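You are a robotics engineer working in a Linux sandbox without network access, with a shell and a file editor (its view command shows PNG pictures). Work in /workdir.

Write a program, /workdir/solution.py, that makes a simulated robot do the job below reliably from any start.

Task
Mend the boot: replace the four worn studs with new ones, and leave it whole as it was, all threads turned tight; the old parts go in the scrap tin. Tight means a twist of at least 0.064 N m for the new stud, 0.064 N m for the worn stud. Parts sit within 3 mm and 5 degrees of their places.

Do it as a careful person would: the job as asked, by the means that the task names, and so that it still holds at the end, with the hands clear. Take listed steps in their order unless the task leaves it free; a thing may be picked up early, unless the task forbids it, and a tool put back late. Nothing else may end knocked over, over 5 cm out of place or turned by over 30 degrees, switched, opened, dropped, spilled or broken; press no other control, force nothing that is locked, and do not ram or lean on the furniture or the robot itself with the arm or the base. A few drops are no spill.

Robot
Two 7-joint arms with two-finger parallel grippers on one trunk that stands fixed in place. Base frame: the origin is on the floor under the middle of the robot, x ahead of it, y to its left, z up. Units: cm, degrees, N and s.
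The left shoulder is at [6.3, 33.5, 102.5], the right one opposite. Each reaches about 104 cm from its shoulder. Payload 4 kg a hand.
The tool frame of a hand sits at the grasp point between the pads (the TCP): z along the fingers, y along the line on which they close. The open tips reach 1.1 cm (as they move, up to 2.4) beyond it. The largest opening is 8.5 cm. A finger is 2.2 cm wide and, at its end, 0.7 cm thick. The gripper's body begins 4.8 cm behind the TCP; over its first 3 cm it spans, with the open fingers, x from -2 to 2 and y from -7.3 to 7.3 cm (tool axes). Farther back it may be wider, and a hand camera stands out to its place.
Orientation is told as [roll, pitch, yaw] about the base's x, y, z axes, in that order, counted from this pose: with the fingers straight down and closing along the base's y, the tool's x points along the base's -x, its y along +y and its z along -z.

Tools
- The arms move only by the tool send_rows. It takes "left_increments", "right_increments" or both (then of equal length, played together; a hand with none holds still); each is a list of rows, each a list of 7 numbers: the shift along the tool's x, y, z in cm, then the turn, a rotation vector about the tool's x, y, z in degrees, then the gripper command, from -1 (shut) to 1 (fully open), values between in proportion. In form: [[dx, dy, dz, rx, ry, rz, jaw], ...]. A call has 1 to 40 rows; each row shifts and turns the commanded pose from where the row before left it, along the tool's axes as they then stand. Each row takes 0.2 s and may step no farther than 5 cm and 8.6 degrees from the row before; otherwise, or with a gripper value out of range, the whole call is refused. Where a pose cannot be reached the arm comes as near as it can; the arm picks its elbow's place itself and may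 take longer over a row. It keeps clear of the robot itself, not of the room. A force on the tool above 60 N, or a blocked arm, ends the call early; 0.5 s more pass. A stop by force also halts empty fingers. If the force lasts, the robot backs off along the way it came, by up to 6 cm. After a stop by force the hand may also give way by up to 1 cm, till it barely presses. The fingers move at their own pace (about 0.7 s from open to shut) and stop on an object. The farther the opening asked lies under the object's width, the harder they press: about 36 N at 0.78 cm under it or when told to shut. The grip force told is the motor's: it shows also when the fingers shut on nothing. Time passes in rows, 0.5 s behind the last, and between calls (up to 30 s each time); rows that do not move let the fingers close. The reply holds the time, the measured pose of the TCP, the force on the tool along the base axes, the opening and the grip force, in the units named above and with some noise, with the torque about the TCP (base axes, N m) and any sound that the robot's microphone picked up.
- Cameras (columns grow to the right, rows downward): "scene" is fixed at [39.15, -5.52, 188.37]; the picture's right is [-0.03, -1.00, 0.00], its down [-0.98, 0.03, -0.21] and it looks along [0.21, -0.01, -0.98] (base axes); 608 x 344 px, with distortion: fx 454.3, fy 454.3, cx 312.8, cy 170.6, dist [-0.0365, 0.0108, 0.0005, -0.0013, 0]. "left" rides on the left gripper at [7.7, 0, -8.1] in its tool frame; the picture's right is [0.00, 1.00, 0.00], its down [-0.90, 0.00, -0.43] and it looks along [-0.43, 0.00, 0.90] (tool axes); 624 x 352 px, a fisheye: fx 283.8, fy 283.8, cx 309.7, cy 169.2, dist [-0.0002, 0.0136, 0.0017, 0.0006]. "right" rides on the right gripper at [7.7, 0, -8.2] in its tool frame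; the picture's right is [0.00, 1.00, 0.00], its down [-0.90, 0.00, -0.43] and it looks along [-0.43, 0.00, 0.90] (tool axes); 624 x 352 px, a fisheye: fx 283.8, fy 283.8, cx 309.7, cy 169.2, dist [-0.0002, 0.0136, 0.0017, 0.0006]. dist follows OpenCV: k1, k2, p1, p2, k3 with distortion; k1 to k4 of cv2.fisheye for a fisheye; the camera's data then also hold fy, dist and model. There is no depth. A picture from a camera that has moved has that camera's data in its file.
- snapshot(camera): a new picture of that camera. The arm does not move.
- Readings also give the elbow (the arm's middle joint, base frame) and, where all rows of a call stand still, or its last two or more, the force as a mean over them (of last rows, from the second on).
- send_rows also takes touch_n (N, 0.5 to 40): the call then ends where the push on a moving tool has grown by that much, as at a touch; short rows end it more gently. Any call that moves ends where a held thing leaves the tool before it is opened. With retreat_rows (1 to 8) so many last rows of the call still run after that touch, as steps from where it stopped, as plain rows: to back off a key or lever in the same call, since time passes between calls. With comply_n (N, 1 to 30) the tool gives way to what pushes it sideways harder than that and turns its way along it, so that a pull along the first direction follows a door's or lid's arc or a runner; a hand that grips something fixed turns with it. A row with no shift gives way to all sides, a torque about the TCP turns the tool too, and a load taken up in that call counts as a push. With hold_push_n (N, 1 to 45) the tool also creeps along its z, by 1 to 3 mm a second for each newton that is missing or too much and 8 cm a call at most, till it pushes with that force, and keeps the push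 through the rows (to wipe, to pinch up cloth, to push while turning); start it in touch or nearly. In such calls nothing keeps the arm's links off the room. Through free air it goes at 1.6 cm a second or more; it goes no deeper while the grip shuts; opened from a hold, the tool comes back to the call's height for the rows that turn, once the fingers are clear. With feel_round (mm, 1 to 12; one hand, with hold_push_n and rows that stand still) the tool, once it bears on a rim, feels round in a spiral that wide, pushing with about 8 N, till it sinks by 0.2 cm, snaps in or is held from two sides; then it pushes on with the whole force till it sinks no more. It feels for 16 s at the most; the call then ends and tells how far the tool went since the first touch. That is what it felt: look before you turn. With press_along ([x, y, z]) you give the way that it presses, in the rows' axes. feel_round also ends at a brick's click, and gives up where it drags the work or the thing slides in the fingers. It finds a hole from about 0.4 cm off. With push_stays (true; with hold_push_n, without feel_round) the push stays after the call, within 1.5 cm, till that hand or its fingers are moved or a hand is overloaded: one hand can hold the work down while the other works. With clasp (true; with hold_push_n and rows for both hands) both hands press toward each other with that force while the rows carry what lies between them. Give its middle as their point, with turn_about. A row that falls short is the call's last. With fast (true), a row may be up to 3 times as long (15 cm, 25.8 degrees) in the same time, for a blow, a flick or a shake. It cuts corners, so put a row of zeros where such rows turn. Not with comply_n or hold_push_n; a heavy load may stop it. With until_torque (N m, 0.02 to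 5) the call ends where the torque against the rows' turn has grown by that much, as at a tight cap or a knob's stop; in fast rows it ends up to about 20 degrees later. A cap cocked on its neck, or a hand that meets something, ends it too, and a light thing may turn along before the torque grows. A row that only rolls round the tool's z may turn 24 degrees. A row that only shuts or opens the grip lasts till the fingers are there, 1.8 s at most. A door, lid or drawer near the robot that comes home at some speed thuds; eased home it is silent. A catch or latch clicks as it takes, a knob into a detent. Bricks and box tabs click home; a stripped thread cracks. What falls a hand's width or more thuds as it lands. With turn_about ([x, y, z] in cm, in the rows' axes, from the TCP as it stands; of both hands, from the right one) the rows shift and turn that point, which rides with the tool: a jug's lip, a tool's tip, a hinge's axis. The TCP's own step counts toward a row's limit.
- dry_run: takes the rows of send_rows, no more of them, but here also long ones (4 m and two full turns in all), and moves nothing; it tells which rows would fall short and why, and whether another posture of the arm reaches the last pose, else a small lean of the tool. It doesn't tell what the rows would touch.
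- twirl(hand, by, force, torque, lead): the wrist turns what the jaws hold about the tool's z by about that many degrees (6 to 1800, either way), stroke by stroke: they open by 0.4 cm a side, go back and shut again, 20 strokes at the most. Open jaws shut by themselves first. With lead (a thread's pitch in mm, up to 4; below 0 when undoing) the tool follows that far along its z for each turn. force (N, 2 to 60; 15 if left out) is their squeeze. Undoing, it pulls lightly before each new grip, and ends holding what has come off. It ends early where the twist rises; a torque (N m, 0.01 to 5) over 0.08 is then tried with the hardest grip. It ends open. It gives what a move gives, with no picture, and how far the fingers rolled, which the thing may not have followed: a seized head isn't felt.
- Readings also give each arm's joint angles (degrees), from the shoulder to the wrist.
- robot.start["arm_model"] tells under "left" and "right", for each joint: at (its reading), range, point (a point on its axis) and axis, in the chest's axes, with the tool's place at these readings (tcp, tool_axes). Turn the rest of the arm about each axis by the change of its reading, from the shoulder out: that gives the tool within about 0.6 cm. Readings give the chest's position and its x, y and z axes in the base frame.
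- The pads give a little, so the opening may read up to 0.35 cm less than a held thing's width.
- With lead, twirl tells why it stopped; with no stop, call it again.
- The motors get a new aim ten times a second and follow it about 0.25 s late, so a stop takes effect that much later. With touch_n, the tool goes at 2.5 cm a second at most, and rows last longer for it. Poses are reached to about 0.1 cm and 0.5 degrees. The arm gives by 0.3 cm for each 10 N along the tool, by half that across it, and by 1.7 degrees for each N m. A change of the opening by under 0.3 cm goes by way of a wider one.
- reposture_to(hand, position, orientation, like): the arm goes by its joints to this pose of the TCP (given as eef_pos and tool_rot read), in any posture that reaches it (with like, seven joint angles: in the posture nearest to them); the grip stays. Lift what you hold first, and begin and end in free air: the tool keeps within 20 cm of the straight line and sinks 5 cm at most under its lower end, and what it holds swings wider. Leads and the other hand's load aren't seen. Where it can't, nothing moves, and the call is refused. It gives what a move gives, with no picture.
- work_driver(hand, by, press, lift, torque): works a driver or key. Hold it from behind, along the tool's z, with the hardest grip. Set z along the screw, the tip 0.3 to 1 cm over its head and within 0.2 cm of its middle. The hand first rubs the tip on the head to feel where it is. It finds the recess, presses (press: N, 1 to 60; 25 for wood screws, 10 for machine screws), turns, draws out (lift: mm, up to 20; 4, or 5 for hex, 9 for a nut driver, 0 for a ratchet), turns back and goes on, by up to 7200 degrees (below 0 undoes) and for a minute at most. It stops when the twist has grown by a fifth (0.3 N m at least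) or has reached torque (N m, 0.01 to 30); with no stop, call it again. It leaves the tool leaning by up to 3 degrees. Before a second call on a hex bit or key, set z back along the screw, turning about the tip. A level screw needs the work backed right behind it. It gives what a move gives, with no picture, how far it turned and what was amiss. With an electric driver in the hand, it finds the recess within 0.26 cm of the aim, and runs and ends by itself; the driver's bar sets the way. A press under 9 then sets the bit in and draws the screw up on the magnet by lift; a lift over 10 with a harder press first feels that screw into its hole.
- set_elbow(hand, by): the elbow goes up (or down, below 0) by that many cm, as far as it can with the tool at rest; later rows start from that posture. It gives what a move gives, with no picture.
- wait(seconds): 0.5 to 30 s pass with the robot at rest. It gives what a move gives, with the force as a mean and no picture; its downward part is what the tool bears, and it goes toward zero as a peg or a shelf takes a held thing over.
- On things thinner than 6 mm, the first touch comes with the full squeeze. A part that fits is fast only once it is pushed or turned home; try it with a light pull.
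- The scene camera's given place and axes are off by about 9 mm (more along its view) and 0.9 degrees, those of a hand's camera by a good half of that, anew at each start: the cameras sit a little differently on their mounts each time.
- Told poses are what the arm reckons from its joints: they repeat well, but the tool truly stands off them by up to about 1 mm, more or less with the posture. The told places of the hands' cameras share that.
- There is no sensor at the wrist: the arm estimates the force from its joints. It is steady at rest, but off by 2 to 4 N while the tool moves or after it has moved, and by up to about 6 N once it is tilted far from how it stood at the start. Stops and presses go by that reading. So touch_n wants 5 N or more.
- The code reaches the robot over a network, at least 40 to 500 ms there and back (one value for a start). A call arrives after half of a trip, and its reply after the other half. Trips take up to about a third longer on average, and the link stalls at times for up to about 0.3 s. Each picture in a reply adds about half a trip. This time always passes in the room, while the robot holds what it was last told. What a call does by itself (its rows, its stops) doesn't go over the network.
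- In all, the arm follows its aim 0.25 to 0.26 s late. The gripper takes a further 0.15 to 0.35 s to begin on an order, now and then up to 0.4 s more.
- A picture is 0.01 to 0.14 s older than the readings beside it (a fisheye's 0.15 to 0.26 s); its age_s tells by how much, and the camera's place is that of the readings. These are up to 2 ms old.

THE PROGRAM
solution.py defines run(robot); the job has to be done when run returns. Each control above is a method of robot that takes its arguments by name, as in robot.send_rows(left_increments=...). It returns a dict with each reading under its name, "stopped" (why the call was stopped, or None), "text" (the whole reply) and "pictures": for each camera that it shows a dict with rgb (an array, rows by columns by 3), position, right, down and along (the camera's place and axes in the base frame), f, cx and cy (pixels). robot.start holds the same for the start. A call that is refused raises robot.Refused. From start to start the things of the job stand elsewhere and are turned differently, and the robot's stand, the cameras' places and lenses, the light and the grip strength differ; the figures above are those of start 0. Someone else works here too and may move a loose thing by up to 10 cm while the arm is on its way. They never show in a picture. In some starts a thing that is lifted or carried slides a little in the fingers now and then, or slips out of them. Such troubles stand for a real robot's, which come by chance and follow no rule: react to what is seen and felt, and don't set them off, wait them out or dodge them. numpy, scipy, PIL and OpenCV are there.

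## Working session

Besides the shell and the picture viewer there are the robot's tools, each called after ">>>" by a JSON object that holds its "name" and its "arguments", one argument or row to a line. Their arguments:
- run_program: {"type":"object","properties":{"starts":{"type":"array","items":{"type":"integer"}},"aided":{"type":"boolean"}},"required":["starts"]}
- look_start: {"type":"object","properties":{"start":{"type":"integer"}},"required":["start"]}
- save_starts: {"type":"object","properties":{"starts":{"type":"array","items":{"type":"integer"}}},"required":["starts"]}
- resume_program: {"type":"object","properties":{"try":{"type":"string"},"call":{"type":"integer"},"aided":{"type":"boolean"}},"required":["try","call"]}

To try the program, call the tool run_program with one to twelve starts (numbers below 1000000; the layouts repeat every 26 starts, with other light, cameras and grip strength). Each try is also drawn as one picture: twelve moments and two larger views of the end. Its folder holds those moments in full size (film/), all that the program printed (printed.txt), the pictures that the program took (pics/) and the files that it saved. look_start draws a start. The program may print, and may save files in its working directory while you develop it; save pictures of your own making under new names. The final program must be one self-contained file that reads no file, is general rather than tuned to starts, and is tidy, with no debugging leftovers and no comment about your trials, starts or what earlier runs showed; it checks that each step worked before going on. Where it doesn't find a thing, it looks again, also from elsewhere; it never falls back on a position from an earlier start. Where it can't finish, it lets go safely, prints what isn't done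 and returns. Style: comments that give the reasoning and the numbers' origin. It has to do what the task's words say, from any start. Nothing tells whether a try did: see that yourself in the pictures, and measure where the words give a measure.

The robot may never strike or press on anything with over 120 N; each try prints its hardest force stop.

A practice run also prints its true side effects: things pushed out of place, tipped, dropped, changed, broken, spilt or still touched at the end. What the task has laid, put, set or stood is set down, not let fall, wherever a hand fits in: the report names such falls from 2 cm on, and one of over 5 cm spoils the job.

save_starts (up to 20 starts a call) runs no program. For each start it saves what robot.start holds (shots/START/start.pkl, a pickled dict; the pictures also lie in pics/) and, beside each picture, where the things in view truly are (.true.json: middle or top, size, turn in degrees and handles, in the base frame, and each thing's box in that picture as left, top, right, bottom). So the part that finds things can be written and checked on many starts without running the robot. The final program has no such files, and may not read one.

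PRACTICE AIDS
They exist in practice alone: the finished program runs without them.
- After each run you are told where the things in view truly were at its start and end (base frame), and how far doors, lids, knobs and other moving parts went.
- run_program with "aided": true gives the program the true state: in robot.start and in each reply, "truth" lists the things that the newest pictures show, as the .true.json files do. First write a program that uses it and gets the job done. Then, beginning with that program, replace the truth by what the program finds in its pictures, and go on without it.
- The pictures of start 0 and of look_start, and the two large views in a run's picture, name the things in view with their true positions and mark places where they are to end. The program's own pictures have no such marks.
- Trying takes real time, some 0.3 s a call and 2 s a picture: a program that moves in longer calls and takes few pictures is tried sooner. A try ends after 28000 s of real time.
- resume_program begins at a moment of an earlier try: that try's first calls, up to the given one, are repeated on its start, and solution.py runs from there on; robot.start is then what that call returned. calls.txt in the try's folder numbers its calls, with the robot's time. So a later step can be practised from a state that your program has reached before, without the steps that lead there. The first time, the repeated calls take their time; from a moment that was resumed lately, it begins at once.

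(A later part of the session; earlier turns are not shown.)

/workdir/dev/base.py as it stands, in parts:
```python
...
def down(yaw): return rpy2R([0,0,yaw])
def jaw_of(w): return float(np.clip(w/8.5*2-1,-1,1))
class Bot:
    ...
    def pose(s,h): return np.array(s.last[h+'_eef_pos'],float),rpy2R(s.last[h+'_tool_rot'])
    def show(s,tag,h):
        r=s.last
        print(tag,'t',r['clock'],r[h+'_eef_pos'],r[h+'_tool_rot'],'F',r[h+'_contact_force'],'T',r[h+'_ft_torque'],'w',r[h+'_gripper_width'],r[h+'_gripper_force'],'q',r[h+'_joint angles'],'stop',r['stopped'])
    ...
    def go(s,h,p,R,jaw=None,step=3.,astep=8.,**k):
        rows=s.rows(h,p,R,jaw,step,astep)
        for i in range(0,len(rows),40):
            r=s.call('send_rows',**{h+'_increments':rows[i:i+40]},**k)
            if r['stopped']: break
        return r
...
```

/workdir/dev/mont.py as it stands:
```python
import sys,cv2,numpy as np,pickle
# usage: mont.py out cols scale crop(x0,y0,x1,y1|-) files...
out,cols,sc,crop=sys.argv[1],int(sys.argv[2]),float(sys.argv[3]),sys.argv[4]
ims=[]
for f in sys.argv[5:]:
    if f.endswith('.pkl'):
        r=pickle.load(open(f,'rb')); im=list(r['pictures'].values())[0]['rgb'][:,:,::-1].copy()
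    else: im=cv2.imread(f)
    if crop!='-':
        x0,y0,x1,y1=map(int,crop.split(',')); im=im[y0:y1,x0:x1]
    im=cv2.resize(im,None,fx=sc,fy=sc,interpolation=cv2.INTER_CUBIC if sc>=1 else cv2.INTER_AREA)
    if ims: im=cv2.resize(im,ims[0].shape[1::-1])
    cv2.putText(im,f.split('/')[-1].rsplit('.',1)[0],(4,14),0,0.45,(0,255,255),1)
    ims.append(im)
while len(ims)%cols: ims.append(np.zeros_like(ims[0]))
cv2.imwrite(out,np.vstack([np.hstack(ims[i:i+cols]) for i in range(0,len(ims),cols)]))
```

```bash
cd /workdir; for d in $(ls -d runs/* | tail -4); do echo $d; ls -la --time-style=full-iso $d/g[07].pkl | cut -c43-; grep -E "STUD|new stud|grip" $d/printed.txt | cut -c1-150; done; head -12 $d/printed.txt | cut -c1-700
```

```text
runs/007_start0
 17:07:08.558270825 +0000 runs/007_start0/g0.pkl
 17:07:53.819178665 +0000 runs/007_start0/g7.pkl
STUD {'name': 'new stud', 'centre': [49.2, -19.3, 76.3], 'size': [1.8, 1.8, 2.6], 'yaw': -147.0, 'tilt': 0, 'foot_top_z': [75.0, 77.6]} 77.7 0
grip t 17.2 [49.16, -19.33, 77.7] [0.1, 0.0, -0.2] F [0.5, 0.8, 0.5] T [-0.33, 0.07, 0.05] w 1.72 35.9 q [-22.3, 71.1, -77.3, 103.1, 73.7, 73.9, 103.4
     new stud [49.2, -19.3, 76.3] -147.0 1 [75.0, 77.7]
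     new stud [49.2, -19.3, 77.4] -147.0 2 [76.1, 78.8]
grip t 20.0 [49.17, -19.29, 78.77] [-0.4, 0.0, -0.2] F [-0.5, 0.0, 0.9] T [-0.06, -0.07, -0.07] w 1.72 35.5 q [-22.0, 69.9, -77.9, 102.7, 72.4, 74.8, 
     new stud [49.2, -19.3, 77.4] -147.0 2 [76.1, 78.8]
     new stud [49.3, -19.3, 76.3] -147.0 0 [75.0, 77.6]
STUD {'name': 'new stud', 'centre': [56.2, -29.8, 76.3], 'size': [1.8, 1.8, 2.6], 'yaw': 22.0, 'tilt': 0, 'foot_top_z': [75.0, 77.6]} 78.0 1.45
grip t 31.7 [56.19, -29.95, 77.98] [-0.3, 0.0, -0.2] F [0.5, -0.1, -1.5] T [-0.06, 0.08, -0.08] w 1.72 8.7 q [-32.7, 73.6, -78.1, 92.5, 73.9, 78.1, 12
     new stud [56.2, -29.9, 76.3] 22.0 3 [75.0, 77.7]
     new stud [56.2, -29.7, 77.4] 23.0 3 [76.0, 78.8]
grip t 34.9 [56.17, -29.74, 78.98] [0.2, 0.0, 0.3] F [-0.5, -0.2, -1.3] T [-0.05, -0.01, -0.1] w 1.72 31.1 q [-32.9, 72.8, -78.9, 92.2, 72.8, 78.5, 12
     new stud [56.2, -29.7, 77.4] 23.0 3 [76.0, 78.7]
     new stud [56.2, -29.8, 76.3] 22.0 0 [75.0, 77.6]
runs/007_start12
 17:07:07.684458307 +0000 runs/007_start12/g0.pkl
 17:07:45.382314901 +0000 runs/007_start12/g7.pkl
STUD {'name': 'new stud', 'centre': [48.7, -29.2, 76.3], 'size': [1.8, 1.8, 2.6], 'yaw': 29.0, 'tilt': 0, 'foot_top_z': [75.0, 77.6]} 77.7 0
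grip t 16.7 [48.83, -29.26, 77.67] [-0.2, 0.1, 0.4] F [0.1, -0.5, -2.1] T [0.05, -0.17, 0.03] w 0.0 31.6 q [139.9, -77.3, 93.9, 110.7, 79.4, 82.2, 110
grip t 18.6 [48.61, -29.16, 78.76] [0.2, -0.2, -0.1] F [1.5, -1.4, -2.7] T [0.09, -0.02, -0.18] w 0.0 31.6 q [139.4, -76.2, 92.7, 111.1, 78.1, 82.4, 1
STUD {'name': 'new stud', 'centre': [51.2, -36.6, 76.3], 'size': [1.8, 1.8, 2.6], 'yaw': 40.0, 'tilt': 0, 'foot_top_z': [75.0, 77.6]} 78.0 1.45
grip t 28.5 [51.15, -36.59, 77.94] [0.1, 0.1, -0.1] F [0.7, 0.9, 0.3] T [-0.22, -0.02, -0.05] w 1.75 13.9 q [131.6, -79.0, 92.3, 106.1, 79.9, 84.8, 12
     new stud [51.2, -36.6, 76.3] 40.0 2 [75.0, 77.7]
     new stud [51.2, -36.6, 77.4] 40.0 2 [76.0, 78.7]
grip t 30.8 [51.18, -36.61, 78.98] [0.1, 0.1, -0.1] F [-0.1, 0.3, -1.4] T [-0.09, -0.16, -0.11] w 1.75 39.0 q [131.5, -78.0, 91.5, 105.6, 78.7, 85.4, 
     new stud [51.2, -36.6, 77.4] 40.0 2 [76.0, 78.7]
     new stud [51.3, -36.6, 76.3] 39.0 0 [75.0, 77.6]
runs/007_start20
 17:07:06.721857149 +0000 runs/007_start20/g0.pkl
 17:07:44.343898358 +0000 runs/007_start20/g7.pkl
STUD {'name': 'new stud', 'centre': [49.6, -33.6, 76.3], 'size': [1.8, 1.8, 2.6], 'yaw': -156.0, 'tilt': 0, 'foot_top_z': [75.0, 77.6]} 77.7 0
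grip t 16.9 [49.69, -33.64, 77.74] [0.0, -0.1, 0.0] F [-1.1, 0.7, -0.3] T [-0.26, -0.14, 0.01] w 1.76 44.6 q [134.3, -80.8, 90.2, 109.5, 81.4, 86.7, 1
     new stud [49.6, -33.6, 76.3] -156.0 3 [74.9, 77.7]
     new stud [49.4, -33.6, 77.2] -156.0 3 [75.8, 78.6]
grip t 19.0 [49.54, -33.63, 78.65] [-0.3, 0.3, 0.0] F [-1.1, -1.1, -1.1] T [0.03, -0.29, -0.12] w 1.76 44.8 q [134.4, -79.8, 89.6, 109.2, 80.1, 87.4, 
     new stud [49.4, -33.6, 77.2] -156.0 3 [75.8, 78.6]
     new stud [49.5, -33.6, 76.3] -156.0 0 [75.0, 77.6]
STUD {'name': 'new stud', 'centre': [57.4, -39.2, 76.3], 'size': [1.8, 1.8, 2.6], 'yaw': 26.0, 'tilt': 0, 'foot_top_z': [75.0, 77.6]} 78.0 1.45
grip t 26.6 [57.42, -39.19, 78.01] [0.0, 0.1, 0.0] F [0.5, 0.4, -0.3] T [-0.17, -0.02, -0.02] w 1.73 13.1 q [134.2, -82.4, 90.4, 92.2, 82.3, 89.4, 133
     new stud [57.4, -39.2, 76.3] 26.0 2 [75.0, 77.7]
     new stud [57.4, -39.2, 77.4] 26.0 2 [76.0, 78.7]
grip t 28.9 [57.4, -39.2, 79.04] [0.0, 0.1, 0.0] F [-1.3, 0.0, -1.9] T [-0.16, -0.33, -0.07] w 1.73 40.4 q [134.2, -81.4, 89.7, 91.9, 81.3, 90.1, 133.
     new stud [57.4, -39.2, 77.4] 26.0 2 [76.0, 78.7]
     new stud [57.4, -39.2, 76.3] 26.0 0 [75.0, 77.6]
runs/007_start9
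 17:07:05.998490011 +0000 runs/007_start9/g0.pkl
 17:07:44.366688994 +0000 runs/007_start9/g7.pkl
STUD {'name': 'new stud', 'centre': [50.2, -28.9, 76.3], 'size': [1.8, 1.8, 2.6], 'yaw': -171.0, 'tilt': 0, 'foot_top_z': [75.0, 77.6]} 77.7 0
grip t 15.9 [50.14, -28.9, 77.67] [0.5, 0.1, -0.1] F [-0.2, -1.1, -1.5] T [0.03, 0.1, 0.17] w 1.73 44.2 q [-35.8, 72.9, -80.0, 104.9, 75.4, 76.0, 114.
     new stud [50.2, -29.0, 76.4] -170.0 2 [75.0, 77.7]
     new stud [50.3, -29.0, 77.4] -170.0 1 [76.1, 78.8]
grip t 17.9 [50.23, -28.91, 78.75] [-0.2, 0.0, -0.1] F [-0.4, -1.7, -1.2] T [0.13, 0.04, 0.13] w 1.73 43.7 q [-35.4, 71.6, -80.5, 104.5, 74.2, 76.9, 1
     new stud [50.3, -29.0, 77.4] -170.0 1 [76.1, 78.8]
     new stud [50.3, -28.9, 76.3] -169.0 0 [75.0, 77.6]
STUD {'name': 'new stud', 'centre': [51.2, -35.4, 76.3], 'size': [1.8, 1.8, 2.6], 'yaw': -81.0, 'tilt': 0, 'foot_top_z': [75.0, 77.6]} 78.0 1.45
grip t 26.2 [51.2, -35.38, 78.03] [-0.1, 0.0, 0.0] F [-1.5, -0.4, -0.7] T [-0.06, -0.19, 0.3] w 1.73 7.6 q [-43.3, 73.5, -80.9, 103.0, 75.6, 77.9, 123
     new stud [51.2, -35.5, 76.4] -79.0 1 [75.0, 77.7]
     new stud [51.2, -35.5, 77.3] -79.0 1 [76.0, 78.6]
grip t 28.6 [51.16, -35.38, 79.0] [0.1, 0.3, 0.0] F [0.3, -0.7, -1.7] T [0.05, 0.05, 0.03] w 1.73 37.5 q [-43.4, 72.6, -81.6, 102.5, 74.2, 78.5, 123.8
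     new stud [51.2, -35.5, 77.3] -79.0 1 [76.0, 78.7]
     new stud [51.3, -35.5, 76.3] -79.0 0 [75.0, 77.6]
dict_keys(['stopped', 'text', 'taken', 'truth', 'pictures']) {'position': array([ 31.  , -24.77, 125.09]), 'right': array([-0.002 ,  1.    , -0.0012]), 'down': array([0.9022, 0.0023, 0.4312]), 'along': array([ 4.312e-01, -3.000e-04, -9.022e-01]), 'f': 283.8, 'cx': 309.7, 'cy': 169.2, 'fy': 283.8, 'dist': array([-0.0002,  0.0136,  0.0017,  0.0006]), 'model': 'fisheye', 'age_s': 0.177}
0 t 1.7 [44.95, -28.03, 100.01] [-0.1, -0.1, 0.1] F [0.8, -1.6, -0.8] T [0.3, 0.17, 0.33] w 3.05 0.0 q [-38.5, 28.2, -67.8, 97.4, 27.4, 73.1, 144.9] stop None
roll t 6.4 [45.09, -28.0, 100.03] [-0.2, 0.1, 71.9] F [-0.9, -1.9, -0.7] T [0.17, 0.04, 0.24] w 3.05 0.1 q [62.1, 41.5, 95.7, 100.3, -41.3, 85.8, -69.1] stop None
    []
roll t 10.8 [45.01, -28.08, 100.04] [0.2, 0.0, 0.2] F [-1.2, -2.5, -0.8] T [0.34, -0.22, 0.11] w 3.05 0.1 q [-41.1, 52.8, -100.3, 97.2, 51.7, 93.5, 119.4] stop None
    []
row 1 steps farther than a row can; nothing moved
STUD {'name': 'new stud', 'centre': [50.2, -28.9, 76.3], 'size': [1.8, 1.8, 2.6], 'yaw': -171.0, 'tilt': 0, 'foot_top_z': [75.0, 77.6]} 77.7 0
at t 14.7 [50.15, -28.89, 77.68] [0.4, 0.1, -0.1] F [-0.2, -1.1, -1.2] T [0.03, 0.07, 0.16] w 3.05 0.1 q [-35.8, 72.9, -80.1, 104.9, 75.4, 76.0, 114.0] stop None
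grip t 15.9 [50.14, -28.9, 77.67] [0.5, 0.1, -0.1] F [-0.2, -1.1, -1.5] T [0.03, 0.1, 0.17] w 1.73 44.2 q [-35.8, 72.9, -80.0, 104.9, 75.4, 76.0, 114.0] stop None
     new stud [50.2, -29.0, 76.4] -170.0 2 [75.0, 77.7]
     new stud [50.3, -29.0, 77.4] -170.0 1 [76.1, 78.8]
```

```bash
cd /workdir
ls runs/007_start12/film; python3 dev/mont.py view/a.png 3 1 - runs/007_start12/film/0[1-6]*.png runs/007_start12/g[047].pkl
```

```text
00_0s.png
01_7s.png
02_7s.png
03_13s.png
04_13s.png
05_19s.png
06_19s.png
07_24s.png
08_24s.png
09_29s.png
10_29s.png
11_35s.png
```

View /workdir/view/a.png

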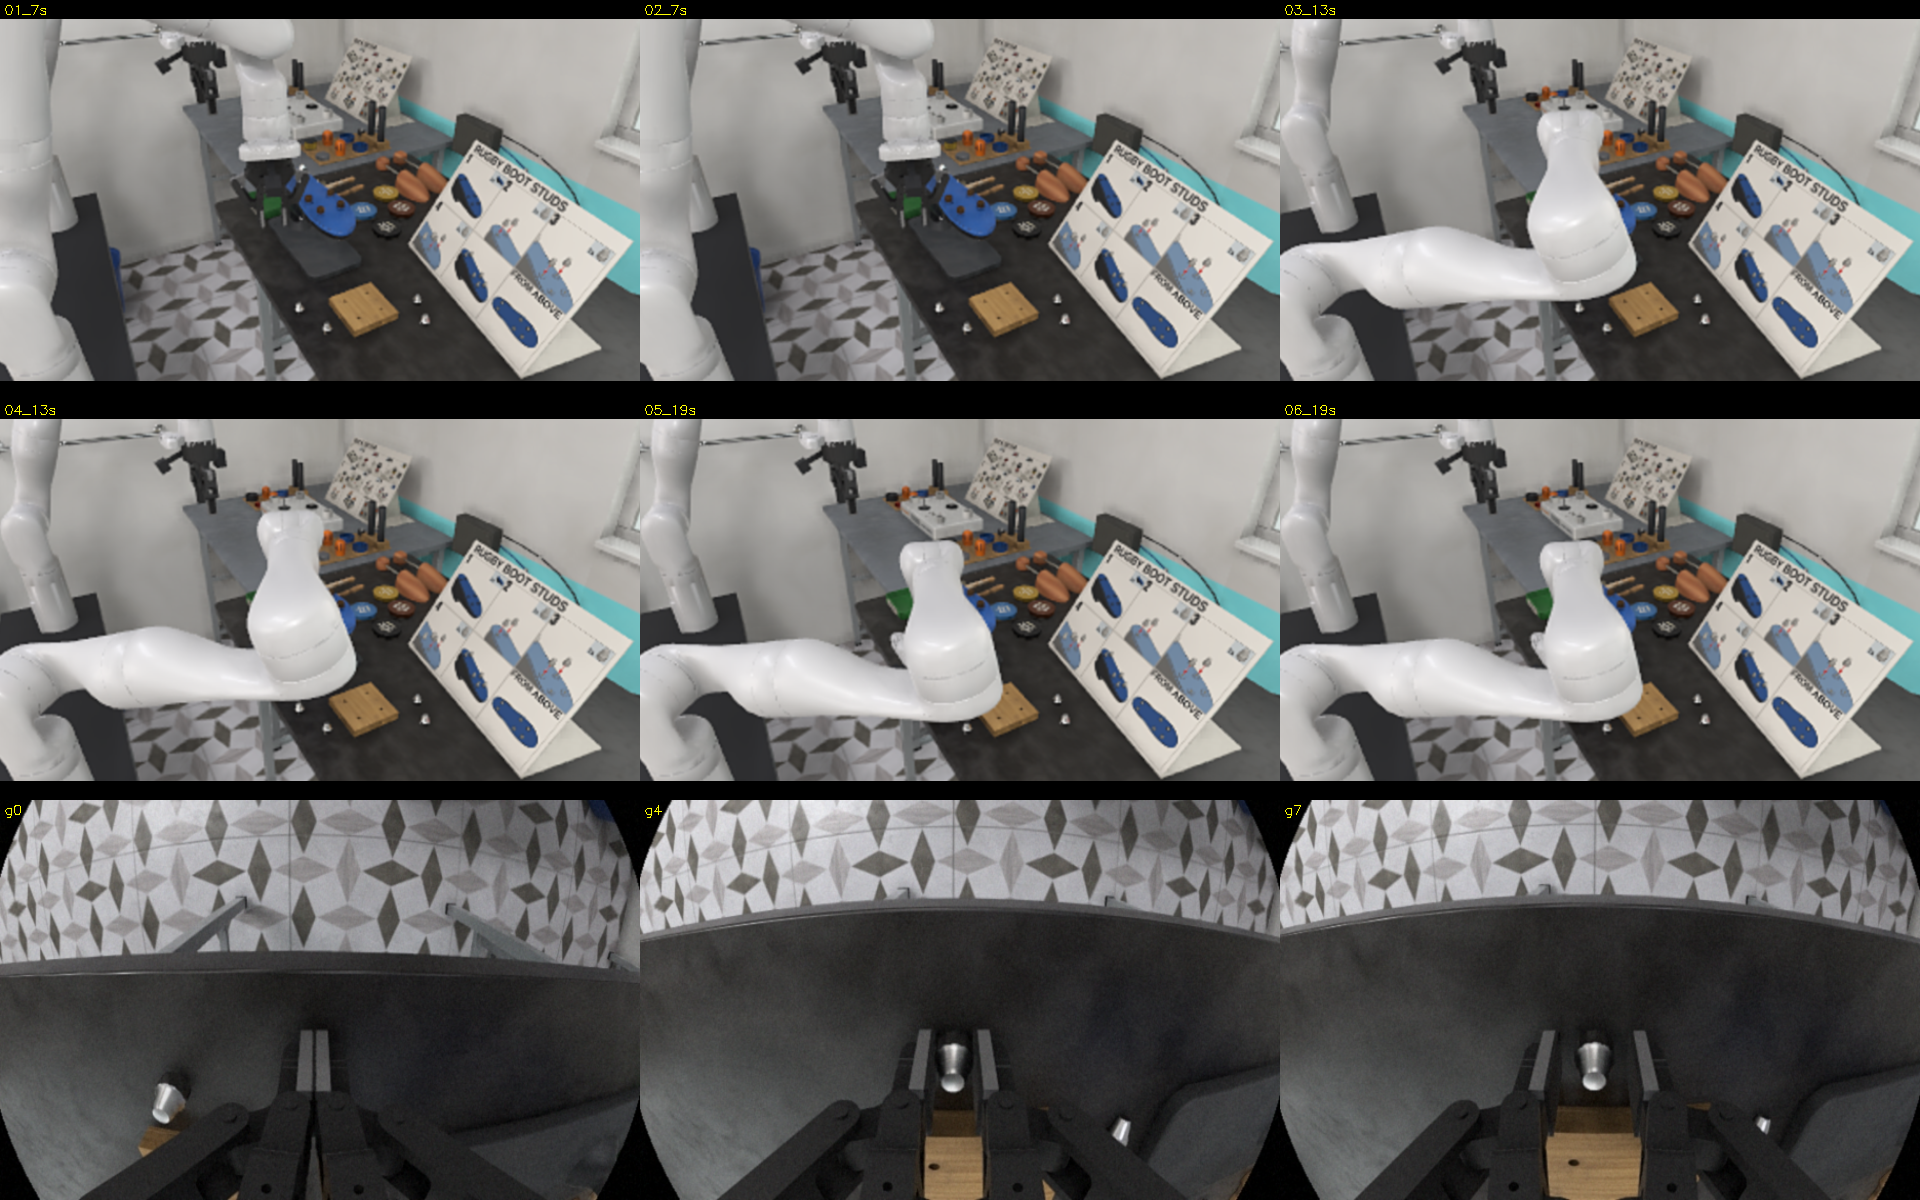

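```bash
cd /workdir; python3 - <<'E'
import pickle
for k in (0,1,3,4,7):
    r=pickle.load(open(f'runs/007_start12/g{k}.pkl','rb'))
    print(k,[(t['centre'],t['yaw'],t['tilt'],t['size'],t['foot_top_z']) for t in r['truth'] if t['name']=='new stud' and abs(t['centre'][0]-57.7)<3 and t['centre'][2]<80])
E
cat >> dev/base.py <<'E'
import builtins
_log=open('log.txt','w')
def print(*a):
    builtins.print(*a,file=_log); _log.flush()
_snap=Bot.snap
def snap(s,cam,name=None):
    r=s.r.snapshot(camera=cam)
    d=dict(r); d['reading']={k:v for k,v in s.last.items() if k not in('pictures','text','truth','arm_model')}
    if name: pickle.dump(d,open(name+'.pkl','wb'))
    return r
Bot.snap=snap
E
cat > dev/e5.py <<'E'
def loose(r): return [(t['centre'],t['yaw'],t['tilt']) for t in r['truth'] if t['name']=='new stud' and t['centre'][2]<80]+[t['top'] for t in r['truth'] if 'top' in t]
def run(robot):
    b=Bot(robot)
    T=robot.start['truth']
    worn=np.array([t['centre'] for t in T if t['name']=='worn stud']); c=worn.mean(0)
    h='right' if c[1]<20 else 'left'; o='left' if h=='right' else 'right'
    studs=[t for t in T if t['name']=='new stud' and t['centre'][2]<80]
    print('start',loose(robot.start))
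    sg=1 if h=='right' else -1
    base=np.degrees(np.arctan2(c[1]+33*sg,c[0]-6))
    b.go(o,b.pose(o)[0]*[0,0,1]+[25,40*sg,0],down(0),step=4.9)
    k=0
    for yaw,dz in ((0,10),(-90,10),(-180,10),(-180,5.5),(-90,5.5),(0,5.5)):
        b.go(h,[c[0],c[1],91+dz],down(base+sg*(yaw-30)),jaw=1,step=4.9,astep=8.5); b.show('cal',h)
        r=b.snap(h,'k%d'%k); k+=1
    b.go(h,[c[0],c[1],100],down(base-30*sg))
    k=0
    for t in studs:
        S=np.array(t['centre'][:2]+[0.])
        sh=np.array([6.,-33*sg]); d=S[:2]-sh
        if np.linalg.norm(d)>69: continue
        if np.linalg.norm(S[:2]-c[:2])<16: continue
        yaw=np.degrees(np.arctan2(d[1],d[0]))-20*sg
        b.go(h,S+[0,0,100],down(yaw),jaw=jaw_of(3.0),step=4.9,astep=8.5)
        for z in (100,90,85,81.5):
            if z<100: b.go(h,S+[0,0,z],down(yaw),step=4)
            r=b.snap(h,'s%d_%d'%(k,z)); print('stud',k,z,b.last['clock'],loose(r))
        b.go(h,S+[0,0,100],down(yaw),step=4.9)
        k+=1
    r=b.snap('scene','end'); print('end',loose(r))
E
cat dev/base.py dev/e5.py > solution.py
```

```text
0 [([57.7, -26.1, 75.8], -100.0, 104, [1.8, 1.8, 2.6], [74.4, 77.2])]
1 [([57.7, -26.1, 75.8], -100.0, 104, [1.8, 1.8, 2.6], [74.4, 77.2])]
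3 [([57.7, -26.1, 75.8], -100.0, 104, [1.8, 1.8, 2.6], [74.4, 77.2])]
4 [([57.7, -26.1, 75.8], -100.0, 104, [1.8, 1.8, 2.6], [74.4, 77.2])]
7 [([57.7, -26.1, 75.8], -100.0, 104, [1.8, 1.8, 2.6], [74.4, 77.2])]
```

>>> {"name": "run_program", "arguments": {
  "starts": [1,2,3,4,6,7,8,12,14,16,19,22],
  "aided": true
}}

```text
start 1: the program ran to its end; ended at 40 s after 42 calls; force stops 0; side effects: none; picture: runs/008_start1/film.png
truly, at the start (base frame, cm): new stud middle [73.0, -35.2, 76.3], turned 2.0 degrees; new stud middle [62.1, -37.0, 76.3], turned 100.0 degrees; new stud middle [54.1, -25.6, 76.3], turned -85.0 degrees; new stud middle [70.8, -20.7, 76.3], turned 120.0 degrees; new stud middle [65.0, 5.0, 91.4], turned -90.0 degrees; new stud middle [69.0, 5.0, 91.4], turned -90.0 degrees; worn stud middle [64.2, -8.1, 91.0], turned -90.0 degrees; worn stud middle [69.8, -8.1, 91.0], turned -90.0 degrees; worn stud middle [64.3, -13.7, 91.0], turned -90.0 degrees; worn stud middle [69.3, -13.7, 91.0], turned -90.0 degrees; scrap tin top [63.6, 18.2, 75.4], turned -84.0 degrees; rugby boot middle [66.9, -5.8, 85.9], turned -90.0 degrees; scrap tin middle [63.6, 18.2, 76.4], turned -84.0 degrees; iron boot jack middle [67.0, -4.0, 82.0], turned -90.0 degrees
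truly, at the end (base frame, cm): new stud middle [73.0, -35.2, 76.3], turned 2.0 degrees; new stud middle [62.1, -37.0, 76.3], turned 100.0 degrees; new stud middle [54.1, -25.6, 76.3], turned -85.0 degrees; new stud middle [70.8, -20.7, 76.3], turned 120.0 degrees; new stud middle [65.0, 5.0, 91.4], turned -90.0 degrees; new stud middle [69.0, 5.0, 91.4], turned -90.0 degrees; worn stud middle [64.2, -8.1, 91.0], turned -90.0 degrees; worn stud middle [69.8, -8.1, 91.0], turned -90.0 degrees; worn stud middle [64.3, -13.7, 91.0], turned -90.0 degrees; worn stud middle [69.3, -13.7, 91.0], turned -90.0 degrees; scrap tin top [63.6, 18.2, 75.4], turned -84.0 degrees; stud block middle [65.5, -30.0, 75.9], turned -90.0 degrees; rugby boot middle [66.9, -5.8, 85.9], turned -90.0 degrees; iron boot jack middle [67.0, -4.0, 82.0], turned -90.0 degrees; stud leaflet middle [90.7, -37.9, 88.3], turned -80.0 degrees; black polish lid middle [86.0, -9.0, 76.4], turned -80.0 degrees

start 2: the program ran to its end; ended at 34 s after 33 calls; force stops 0; side effects: none; picture: runs/008_start2/film.png
truly, at the start (base frame, cm): new stud middle [58.9, -15.3, 76.3], turned -168.0 degrees; new stud middle [56.9, -33.9, 76.3], turned 76.0 degrees; new stud middle [53.6, -24.3, 76.3], turned 104.0 degrees; new stud middle [72.1, -18.1, 76.3], turned -59.0 degrees; new stud middle [65.0, 10.0, 91.4], turned -90.0 degrees; new stud middle [69.0, 10.0, 91.4], turned -90.0 degrees; worn stud middle [64.2, -3.1, 91.0], turned -90.0 degrees; worn stud middle [69.8, -3.1, 91.0], turned -90.0 degrees; worn stud middle [64.3, -8.7, 91.0], turned -90.0 degrees; worn stud middle [69.3, -8.7, 91.0], turned -90.0 degrees; scrap tin top [67.7, 23.0, 75.4], turned -91.0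 degrees; rugby boot middle [66.9, -0.8, 85.9], turned -90.0 degrees; iron boot jack middle [67.0, 1.0, 82.0], turned -90.0 degrees; scrap tin middle [67.7, 23.0, 76.4], turned -91.0 degrees; stud block middle [65.5, -25.0, 75.9], turned -90.0 degrees
truly, at the end (base frame, cm): new stud middle [58.9, -15.3, 76.3], turned -168.0 degrees; new stud middle [56.9, -33.9, 76.3], turned 76.0 degrees; new stud middle [53.6, -24.3, 76.3], turned 104.0 degrees; new stud middle [72.1, -18.1, 76.3], turned -59.0 degrees; new stud middle [65.0, 10.0, 91.4], turned -90.0 degrees; new stud middle [69.0, 10.0, 91.4], turned -90.0 degrees; worn stud middle [64.2, -3.1, 91.0], turned -90.0 degrees; worn stud middle [69.8, -3.1, 91.0], turned -90.0 degrees; worn stud middle [64.3, -8.7, 91.0], turned -90.0 degrees; worn stud middle [69.3, -8.7, 91.0], turned -90.0 degrees; scrap tin top [67.7, 23.0, 75.4], turned -91.0 degrees; stud block middle [65.5, -25.0, 75.9], turned -90.0 degrees; rugby boot middle [66.9, -0.8, 85.9], turned -90.0 degrees; iron boot jack middle [67.0, 1.0, 82.0], turned -90.0 degrees; stud leaflet middle [89.5, -33.2, 88.3], turned -95.0 degrees; black polish lid middle [86.0, -4.0, 76.4], turned -80.0 degrees

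start 3: the program ran to its end; ended at 31 s after 24 calls; force stops 0; side effects: none; picture: runs/008_start3/film.png
truly, at the start (base frame, cm): new stud middle [61.0, -46.9, 76.3], turned -86.0 degrees; new stud middle [77.7, -18.1, 76.3], turned 47.0 degrees; new stud middle [77.7, -35.3, 76.3], turned 62.0 degrees; new stud middle [74.7, -26.6, 76.3], turned 111.0 degrees; new stud middle [65.0, 0.0, 91.4], turned -90.0 degrees; new stud middle [69.0, 0.0, 91.4], turned -90.0 degrees; worn stud middle [64.2, -13.1, 91.0], turned -90.0 degrees; worn stud middle [69.8, -13.1, 91.0], turned -90.0 degrees; worn stud middle [64.3, -18.7, 91.0], turned -90.0 degrees; worn stud middle [69.3, -18.7, 91.0], turned -90.0 degrees; scrap tin top [64.8, 14.3, 75.4], turned -90.0 degrees; rugby boot middle [66.9, -10.8, 85.9], turned -90.0 degrees; scrap tin middle [64.8, 14.3, 76.4], turned -90.0 degrees; iron boot jack middle [67.0, -9.0, 82.0], turned -90.0 degrees
truly, at the end (base frame, cm): new stud middle [61.0, -46.9, 76.3], turned -86.0 degrees; new stud middle [77.7, -18.1, 76.3], turned 47.0 degrees; new stud middle [77.7, -35.3, 76.3], turned 62.0 degrees; new stud middle [74.7, -26.6, 76.3], turned 111.0 degrees; new stud middle [65.0, 0.0, 91.4], turned -90.0 degrees; new stud middle [69.0, 0.0, 91.4], turned -90.0 degrees; worn stud middle [64.2, -13.1, 91.0], turned -90.0 degrees; worn stud middle [69.8, -13.1, 91.0], turned -90.0 degrees; worn stud middle [64.3, -18.7, 91.0], turned -90.0 degrees; worn stud middle [69.3, -18.7, 91.0], turned -90.0 degrees; scrap tin top [64.8, 14.3, 75.4], turned -90.0 degrees; stud block middle [65.5, -35.0, 75.9], turned -90.0 degrees; stud leaflet middle [92.1, -44.1, 88.3], turned -85.0 degrees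; rugby boot middle [66.9, -10.8, 85.9], turned -90.0 degrees; iron boot jack middle [67.0, -9.0, 82.0], turned -90.0 degrees

start 4: the program ran to its end; ended at 36 s after 33 calls; force stops 0; side effects: none; picture: runs/008_start4/film.png
truly, at the start (base frame, cm): new stud middle [54.9, -7.0, 76.3], turned -117.0 degrees; new stud middle [56.3, -37.0, 76.3], turned 41.0 degrees; new stud middle [57.1, -32.6, 76.3], turned 110.0 degrees; new stud middle [75.6, -38.6, 76.3], turned 61.0 degrees; new stud middle [65.0, 0.0, 91.4], turned -90.0 degrees; new stud middle [69.0, 0.0, 91.4], turned -90.0 degrees; worn stud middle [64.2, -13.1, 91.0], turned -90.0 degrees; worn stud middle [69.8, -13.1, 91.0], turned -90.0 degrees; worn stud middle [64.3, -18.7, 91.0], turned -90.0 degrees; worn stud middle [69.3, -18.7, 91.0], turned -90.0 degrees; scrap tin top [67.3, 14.2, 75.4], turned -90.0 degrees
truly, at the end (base frame, cm): new stud middle [54.9, -7.0, 76.3], turned -117.0 degrees; new stud middle [56.3, -37.0, 76.3], turned 41.0 degrees; new stud middle [57.1, -32.6, 76.3], turned 110.0 degrees; new stud middle [75.6, -38.6, 76.3], turned 61.0 degrees; new stud middle [65.0, 0.0, 91.4], turned -90.0 degrees; new stud middle [69.0, 0.0, 91.4], turned -90.0 degrees; worn stud middle [64.2, -13.1, 91.0], turned -90.0 degrees; worn stud middle [69.8, -13.1, 91.0], turned -90.0 degrees; worn stud middle [64.3, -18.7, 91.0], turned -90.0 degrees; worn stud middle [69.3, -18.7, 91.0], turned -90.0 degrees; scrap tin top [67.3, 14.2, 75.4], turned -90.0 degrees; stud block middle [65.5, -35.0, 75.9], turned -90.0 degrees; rugby boot middle [66.9, -10.8, 85.9], turned -90.0 degrees; iron boot jack middle [67.0, -9.0, 82.0], turned -90.0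 degrees; black polish lid middle [86.0, -14.0, 76.4], turned -80.0 degrees

start 6: the program ran to its end; ended at 42 s after 42 calls; force stops 0; side effects: none; picture: runs/008_start6/film.png
truly, at the start (base frame, cm): new stud middle [67.3, -36.5, 76.3], turned 48.0 degrees; new stud middle [70.3, -31.2, 76.3], turned -72.0 degrees; new stud middle [50.0, -20.1, 76.3], turned -96.0 degrees; new stud middle [73.6, -19.0, 76.3], turned 40.0 degrees; new stud middle [60.0, 10.0, 91.4], turned -90.0 degrees; new stud middle [64.0, 10.0, 91.4], turned -90.0 degrees; worn stud middle [59.2, -3.1, 91.0], turned -90.0 degrees; worn stud middle [64.8, -3.1, 91.0], turned -90.0 degrees; worn stud middle [59.3, -8.7, 91.0], turned -90.0 degrees; worn stud middle [64.3, -8.7, 91.0], turned -90.0 degrees; scrap tin top [60.5, 24.2, 75.4], turned -89.0 degrees; rugby boot middle [61.9, -0.8, 85.9], turned -90.0 degrees; stud block middle [60.5, -25.0, 75.9], turned -90.0 degrees; scrap tin middle [60.5, 24.2, 76.4], turned -89.0 degrees; iron boot jack middle [62.0, 1.0, 82.0], turned -90.0 degrees
truly, at the end (base frame, cm): new stud middle [67.3, -36.5, 76.3], turned 48.0 degrees; new stud middle [70.3, -31.2, 76.3], turned -72.0 degrees; new stud middle [50.0, -20.1, 76.3], turned -96.0 degrees; new stud middle [73.6, -19.0, 76.3], turned 40.0 degrees; new stud middle [60.0, 10.0, 91.4], turned -90.0 degrees; new stud middle [64.0, 10.0, 91.4], turned -90.0 degrees; worn stud middle [59.2, -3.1, 91.0], turned -90.0 degrees; worn stud middle [64.8, -3.1, 91.0], turned -90.0 degrees; worn stud middle [59.3, -8.7, 91.0], turned -90.0 degrees; worn stud middle [64.3, -8.7, 91.0], turned -90.0 degrees; scrap tin top [60.5, 24.2, 75.4], turned -89.0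 degrees; rugby boot middle [61.9, -0.8, 85.9], turned -90.0 degrees; stud block middle [60.5, -25.0, 75.9], turned -90.0 degrees; iron boot jack middle [62.0, 1.0, 82.0], turned -90.0 degrees; black polish lid middle [81.0, -4.0, 76.4], turned -80.0 degrees

start 7: the program ran to its end; ended at 29 s after 33 calls; force stops 0; side effects: none; picture: runs/008_start7/film.png
truly, at the start (base frame, cm): new stud middle [61.0, 44.3, 76.3], turned 13.0 degrees; new stud middle [45.2, 27.4, 76.3], turned -143.0 degrees; new stud middle [50.8, 52.4, 76.3], turned -82.0 degrees; new stud middle [27.6, 45.7, 76.3], turned -170.0 degrees; new stud middle [28.3, 56.6, 91.4], turned -45.0 degrees; new stud middle [31.1, 59.4, 91.4], turned -45.0 degrees; worn stud middle [37.0, 46.7, 91.0], turned -45.0 degrees; worn stud middle [40.9, 50.7, 91.0], turned -45.0 degrees; worn stud middle [41.0, 42.9, 91.0], turned -45.0 degrees; worn stud middle [44.5, 46.4, 91.0], turned -45.0 degrees; scrap tin top [18.4, 65.2, 75.4], turned -49.0 degrees; rugby boot middle [37.3, 50.3, 85.9], turned -45.0 degrees; iron boot jack middle [36.1, 51.6, 82.0], turned -45.0 degrees
truly, at the end (base frame, cm): new stud middle [61.0, 44.3, 76.3], turned 13.0 degrees; new stud middle [45.2, 27.4, 76.3], turned -143.0 degrees; new stud middle [50.8, 52.4, 76.3], turned -82.0 degrees; new stud middle [27.6, 45.7, 76.3], turned -170.0 degrees; stud block middle [53.4, 32.2, 75.9], turned -45.0 degrees; rugby boot middle [37.3, 50.3, 85.9], turned -45.0 degrees; iron boot jack middle [36.1, 51.6, 82.0], turned -45.0 degrees; stud leaflet middle [80.0, 44.8, 88.3], turned -41.0 degrees; black polish lid middle [53.0, 61.5, 76.4], turned -35.0 degrees; black polish tin middle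 [53.0, 61.5, 75.8], turned -35.0 degrees

start 8: the program ran to its end; ended at 20 s after 15 calls; force stops 0; side effects: none; picture: runs/008_start8/film.png
truly, at the start (base frame, cm): new stud middle [77.0, -36.5, 76.3], turned -45.0 degrees; new stud middle [78.1, -25.6, 76.3], turned -154.0 degrees; new stud middle [72.4, -20.6, 76.3], turned 57.0 degrees; new stud middle [53.3, -13.8, 76.3], turned -142.0 degrees; new stud middle [65.0, 5.0, 91.4], turned -90.0 degrees; new stud middle [69.0, 5.0, 91.4], turned -90.0 degrees; worn stud middle [64.2, -8.1, 91.0], turned -90.0 degrees; worn stud middle [69.8, -8.1, 91.0], turned -90.0 degrees; worn stud middle [64.3, -13.7, 91.0], turned -90.0 degrees; worn stud middle [69.3, -13.7, 91.0], turned -90.0 degrees; scrap tin top [67.3, 18.6, 75.4], turned -84.0 degrees; rugby boot middle [66.9, -5.8, 85.9], turned -90.0 degrees; iron boot jack middle [67.0, -4.0, 82.0], turned -90.0 degrees; scrap tin middle [67.3, 18.6, 76.4], turned -84.0 degrees
truly, at the end (base frame, cm): new stud middle [77.0, -36.5, 76.3], turned -45.0 degrees; new stud middle [78.1, -25.6, 76.3], turned -154.0 degrees; new stud middle [72.4, -20.6, 76.3], turned 57.0 degrees; new stud middle [53.3, -13.8, 76.3], turned -142.0 degrees; new stud middle [65.0, 5.0, 91.4], turned -90.0 degrees; new stud middle [69.0, 5.0, 91.4], turned -90.0 degrees; worn stud middle [64.2, -8.1, 91.0], turned -90.0 degrees; worn stud middle [69.8, -8.1, 91.0], turned -90.0 degrees; worn stud middle [64.3, -13.7, 91.0], turned -90.0 degrees; worn stud middle [69.3, -13.7, 91.0], turned -90.0 degrees; scrap tin top [67.3, 18.6, 75.4], turned -84.0 degrees; rugby boot middle [66.9, -5.8, 85.9], turned -90.0 degrees; iron boot jack middle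 [67.0, -4.0, 82.0], turned -90.0 degrees; black polish lid middle [86.0, -9.0, 76.4], turned -80.0 degrees; stud block middle [65.5, -30.0, 75.9], turned -90.0 degrees; black polish tin middle [86.0, -9.0, 75.8], turned -80.0 degrees

start 12: the program ran to its end; ended at 46 s after 51 calls; force stops 0; side effects: none; picture: runs/008_start12/film.png
truly, at the start (base frame, cm): new stud middle [48.7, -29.2, 76.3], turned 29.0 degrees; new stud middle [51.2, -36.6, 76.3], turned 40.0 degrees; new stud middle [69.3, -44.2, 76.3], turned 47.0 degrees; new stud middle [71.5, -38.9, 76.3], turned 69.0 degrees; new stud middle [60.0, 0.0, 91.4], turned -90.0 degrees; new stud middle [64.0, 0.0, 91.4], turned -90.0 degrees; worn stud middle [59.2, -13.1, 91.0], turned -90.0 degrees; worn stud middle [64.8, -13.1, 91.0], turned -90.0 degrees; worn stud middle [59.3, -18.7, 91.0], turned -90.0 degrees; worn stud middle [64.3, -18.7, 91.0], turned -90.0 degrees; scrap tin top [60.1, 12.4, 75.4], turned -89.0 degrees; rugby boot middle [61.9, -10.8, 85.9], turned -90.0 degrees; scrap tin middle [60.1, 12.4, 76.4], turned -89.0 degrees; iron boot jack middle [62.0, -9.0, 82.0], turned -90.0 degrees
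truly, at the end (base frame, cm): new stud middle [48.7, -29.2, 76.3], turned 29.0 degrees; new stud middle [51.2, -36.6, 76.3], turned 40.0 degrees; new stud middle [69.3, -44.2, 76.3], turned 47.0 degrees; new stud middle [71.5, -38.9, 76.3], turned 69.0 degrees; new stud middle [60.0, 0.0, 91.4], turned -90.0 degrees; new stud middle [64.0, 0.0, 91.4], turned -90.0 degrees; worn stud middle [59.2, -13.1, 91.0], turned -90.0 degrees; worn stud middle [64.8, -13.1, 91.0], turned -90.0 degrees; worn stud middle [59.3, -18.7, 91.0], turned -90.0 degrees; worn stud middle [64.3, -18.7, 91.0], turned -90.0 degrees; scrap tin top [60.1, 12.4, 75.4], turned -89.0 degrees; stud leaflet middle [88.8, -43.4, 88.3], turned -99.0 degrees; stud block middle [60.5, -35.0, 75.9], turned -90.0 degrees; rugby boot middle [61.9, -10.8, 85.9], turned -90.0 degrees; black polish lid middle [81.0, -14.0, 76.4], turned -80.0 degrees; black polish tin middle [81.0, -14.0, 75.8], turned -80.0 degrees

start 14: the program ran to its end; ended at 51 s after 51 calls; force stops 0; side effects: none; picture: runs/008_start14/film.png
truly, at the start (base frame, cm): new stud middle [56.4, -38.3, 76.3], turned -93.0 degrees; new stud middle [48.2, -41.2, 76.3], turned 62.0 degrees; new stud middle [58.0, -42.6, 76.3], turned 75.0 degrees; new stud middle [69.4, -21.6, 76.3], turned -71.0 degrees; new stud middle [55.0, 5.0, 91.4], turned -90.0 degrees; new stud middle [59.0, 5.0, 91.4], turned -90.0 degrees; worn stud middle [54.2, -8.1, 91.0], turned -90.0 degrees; worn stud middle [59.8, -8.1, 91.0], turned -90.0 degrees; worn stud middle [54.3, -13.7, 91.0], turned -90.0 degrees; worn stud middle [59.3, -13.7, 91.0], turned -90.0 degrees; scrap tin top [52.5, 19.1, 75.4], turned -91.0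 degrees; rugby boot middle [56.9, -5.8, 85.9], turned -90.0 degrees; iron boot jack middle [57.0, -4.0, 82.0], turned -90.0 degrees; scrap tin middle [52.5, 19.1, 76.4], turned -91.0 degrees; canvas white lid middle [75.0, 1.0, 76.4], turned -105.0 degrees; black polish dauber middle [76.2, 13.0, 76.4], turned 10.0 degrees
truly, at the end (base frame, cm): new stud middle [56.4, -38.3, 76.3], turned -93.0 degrees; new stud middle [48.2, -41.2, 76.3], turned 62.0 degrees; new stud middle [58.0, -42.6, 76.3], turned 75.0 degrees; new stud middle [69.4, -21.6, 76.3], turned -71.0 degrees; new stud middle [55.0, 5.0, 91.4], turned -90.0 degrees; new stud middle [59.0, 5.0, 91.4], turned -90.0 degrees; worn stud middle [54.2, -8.1, 91.0], turned -90.0 degrees; worn stud middle [59.8, -8.1, 91.0], turned -90.0 degrees; worn stud middle [54.3, -13.7, 91.0], turned -90.0 degrees; worn stud middle [59.3, -13.7, 91.0], turned -90.0 degrees; scrap tin top [52.5, 19.1, 75.4], turned -91.0 degrees; rugby boot middle [56.9, -5.8, 85.9], turned -90.0 degrees; black polish lid middle [76.0, -9.0, 76.4], turned -80.0 degrees; stud leaflet middle [86.8, -38.3, 88.3], turned -98.0 degrees; stud block middle [55.5, -30.0, 75.9], turned -90.0 degrees; iron boot jack middle [57.0, -4.0, 82.0], turned -90.0 degrees

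start 16: the program ran to its end; ended at 39 s after 42 calls; force stops 0; side effects: none; picture: runs/008_start16/film.png
truly, at the start (base frame, cm): new stud middle [67.5, -32.2, 76.3], turned 30.0 degrees; new stud middle [49.6, -0.5, 76.3], turned -55.0 degrees; new stud middle [58.4, -33.2, 76.3], turned -30.0 degrees; new stud middle [71.4, -26.0, 76.3], turned -28.0 degrees; new stud middle [60.0, 10.0, 91.4], turned -90.0 degrees; new stud middle [64.0, 10.0, 91.4], turned -90.0 degrees; worn stud middle [59.2, -3.1, 91.0], turned -90.0 degrees; worn stud middle [64.8, -3.1, 91.0], turned -90.0 degrees; worn stud middle [59.3, -8.7, 91.0], turned -90.0 degrees; worn stud middle [64.3, -8.7, 91.0], turned -90.0 degrees; scrap tin top [65.3, 22.6, 75.4], turned -87.0 degrees; rugby boot middle [61.9, -0.8, 85.9], turned -90.0 degrees; iron boot jack middle [62.0, 1.0, 82.0], turned -90.0 degrees; stud block middle [60.5, -25.0, 75.9], turned -90.0 degrees; scrap tin middle [65.3, 22.6, 76.4], turned -87.0 degrees
truly, at the end (base frame, cm): new stud middle [67.5, -32.2, 76.3], turned 30.0 degrees; new stud middle [49.6, -0.5, 76.3], turned -55.0 degrees; new stud middle [58.4, -33.2, 76.3], turned -30.0 degrees; new stud middle [71.4, -26.0, 76.3], turned -28.0 degrees; new stud middle [60.0, 10.0, 91.4], turned -90.0 degrees; new stud middle [64.0, 10.0, 91.4], turned -90.0 degrees; worn stud middle [59.2, -3.1, 91.0], turned -90.0 degrees; worn stud middle [64.8, -3.1, 91.0], turned -90.0 degrees; worn stud middle [59.3, -8.7, 91.0], turned -90.0 degrees; worn stud middle [64.3, -8.7, 91.0], turned -90.0 degrees; scrap tin top [65.3, 22.6, 75.4], turned -87.0 degrees; stud leaflet middle [85.7, -38.9, 88.3], turned -95.0 degrees;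 stud block middle [60.5, -25.0, 75.9], turned -90.0 degrees; rugby boot middle [61.9, -0.8, 85.9], turned -90.0 degrees; black polish lid middle [81.0, -4.0, 76.4], turned -80.0 degrees; black polish tin middle [81.0, -4.0, 75.8], turned -80.0 degrees

start 19: the program ran to its end; ended at 49 s after 42 calls; force stops 0; side effects: none; picture: runs/008_start19/film.png
truly, at the start (base frame, cm): new stud middle [57.9, -42.7, 76.3], turned 137.0 degrees; new stud middle [59.4, -37.6, 76.3], turned -32.0 degrees; new stud middle [73.2, -25.3, 76.3], turned -139.0 degrees; new stud middle [54.1, -21.7, 76.3], turned -170.0 degrees; new stud middle [60.0, 5.0, 91.4], turned -90.0 degrees; new stud middle [64.0, 5.0, 91.4], turned -90.0 degrees; worn stud middle [59.2, -8.1, 91.0], turned -90.0 degrees; worn stud middle [64.8, -8.1, 91.0], turned -90.0 degrees; worn stud middle [59.3, -13.7, 91.0], turned -90.0 degrees; worn stud middle [64.3, -13.7, 91.0], turned -90.0 degrees; scrap tin top [65.2, 18.4, 75.4], turned -99.0 degrees; rugby boot middle [61.9, -5.8, 85.9], turned -90.0 degrees; iron boot jack middle [62.0, -4.0, 82.0], turned -90.0 degrees; scrap tin middle [65.2, 18.4, 76.4], turned -99.0 degrees; stud block middle [60.5, -30.0, 75.9], turned -90.0 degrees
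truly, at the end (base frame, cm): new stud middle [57.9, -42.7, 76.3], turned 137.0 degrees; new stud middle [59.4, -37.6, 76.3], turned -32.0 degrees; new stud middle [70.4, -33.8, 75.8], turned -169.0 degrees; new stud middle [54.1, -21.7, 76.3], turned -170.0 degrees; new stud middle [60.0, 5.0, 91.4], turned -90.0 degrees; new stud middle [64.0, 5.0, 91.4], turned -90.0 degrees; worn stud middle [59.2, -8.1, 91.0], turned -90.0 degrees; worn stud middle [64.8, -8.1, 91.0], turned -90.0 degrees; worn stud middle [59.3, -13.7, 91.0], turned -90.0 degrees; worn stud middle [64.3, -13.7, 91.0], turned -90.0 degrees; scrap tin top [65.2, 18.4, 75.4], turned -99.0 degrees; rugby boot middle [61.9, -5.8, 85.9], turned -90.0 degrees; stud block middle [60.5, -30.0, 75.9], turned -90.0 degrees; black polish lid middle [81.0, -9.0, 76.4], turned -80.0 degrees; black polish tin middle [81.0, -9.0, 75.8], turned -80.0 degrees; stud leaflet middle [96.2, -38.3, 88.3], turned -109.0 degrees

start 22: the program ran to its end; ended at 34 s after 33 calls; force stops 0; side effects: none; picture: runs/008_start22/film.png
truly, at the start (base frame, cm): new stud middle [51.4, -17.6, 76.3], turned -18.0 degrees; new stud middle [58.7, -44.6, 76.3], turned -103.0 degrees; new stud middle [53.0, -29.3, 76.3], turned -149.0 degrees; new stud middle [73.5, -16.1, 76.3], turned -88.0 degrees; new stud middle [60.0, 0.0, 91.4], turned -90.0 degrees; new stud middle [64.0, 0.0, 91.4], turned -90.0 degrees; worn stud middle [59.2, -13.1, 91.0], turned -90.0 degrees; worn stud middle [64.8, -13.1, 91.0], turned -90.0 degrees; worn stud middle [59.3, -18.7, 91.0], turned -90.0 degrees; worn stud middle [64.3, -18.7, 91.0], turned -90.0 degrees; scrap tin top [57.9, 13.6, 75.4],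 turned -95.0 degrees; rugby boot middle [61.9, -10.8, 85.9], turned -90.0 degrees; stud block middle [60.5, -35.0, 75.9], turned -90.0 degrees; iron boot jack middle [62.0, -9.0, 82.0], turned -90.0 degrees
truly, at the end (base frame, cm): new stud middle [51.4, -17.6, 76.3], turned -18.0 degrees; new stud middle [58.7, -44.6, 76.3], turned -103.0 degrees; new stud middle [53.0, -29.3, 76.3], turned -149.0 degrees; new stud middle [73.5, -16.1, 76.3], turned -88.0 degrees; new stud middle [60.0, 0.0, 91.4], turned -90.0 degrees; new stud middle [64.0, 0.0, 91.4], turned -90.0 degrees; worn stud middle [59.2, -13.1, 91.0], turned -90.0 degrees; worn stud middle [64.8, -13.1, 91.0], turned -90.0 degrees; worn stud middle [59.3, -18.7, 91.0], turned -90.0 degrees; worn stud middle [64.3, -18.7, 91.0], turned -90.0 degrees; scrap tin top [57.9, 13.6, 75.4], turned -95.0 degrees; rugby boot middle [61.9, -10.8, 85.9], turned -90.0 degrees; stud block middle [60.5, -35.0, 75.9], turned -90.0 degrees; iron boot jack middle [62.0, -9.0, 82.0], turned -90.0 degrees; stud leaflet middle [86.5, -42.8, 88.3], turned -86.0 degrees; black polish lid middle [81.0, -14.0, 76.4], turned -80.0 degrees
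```

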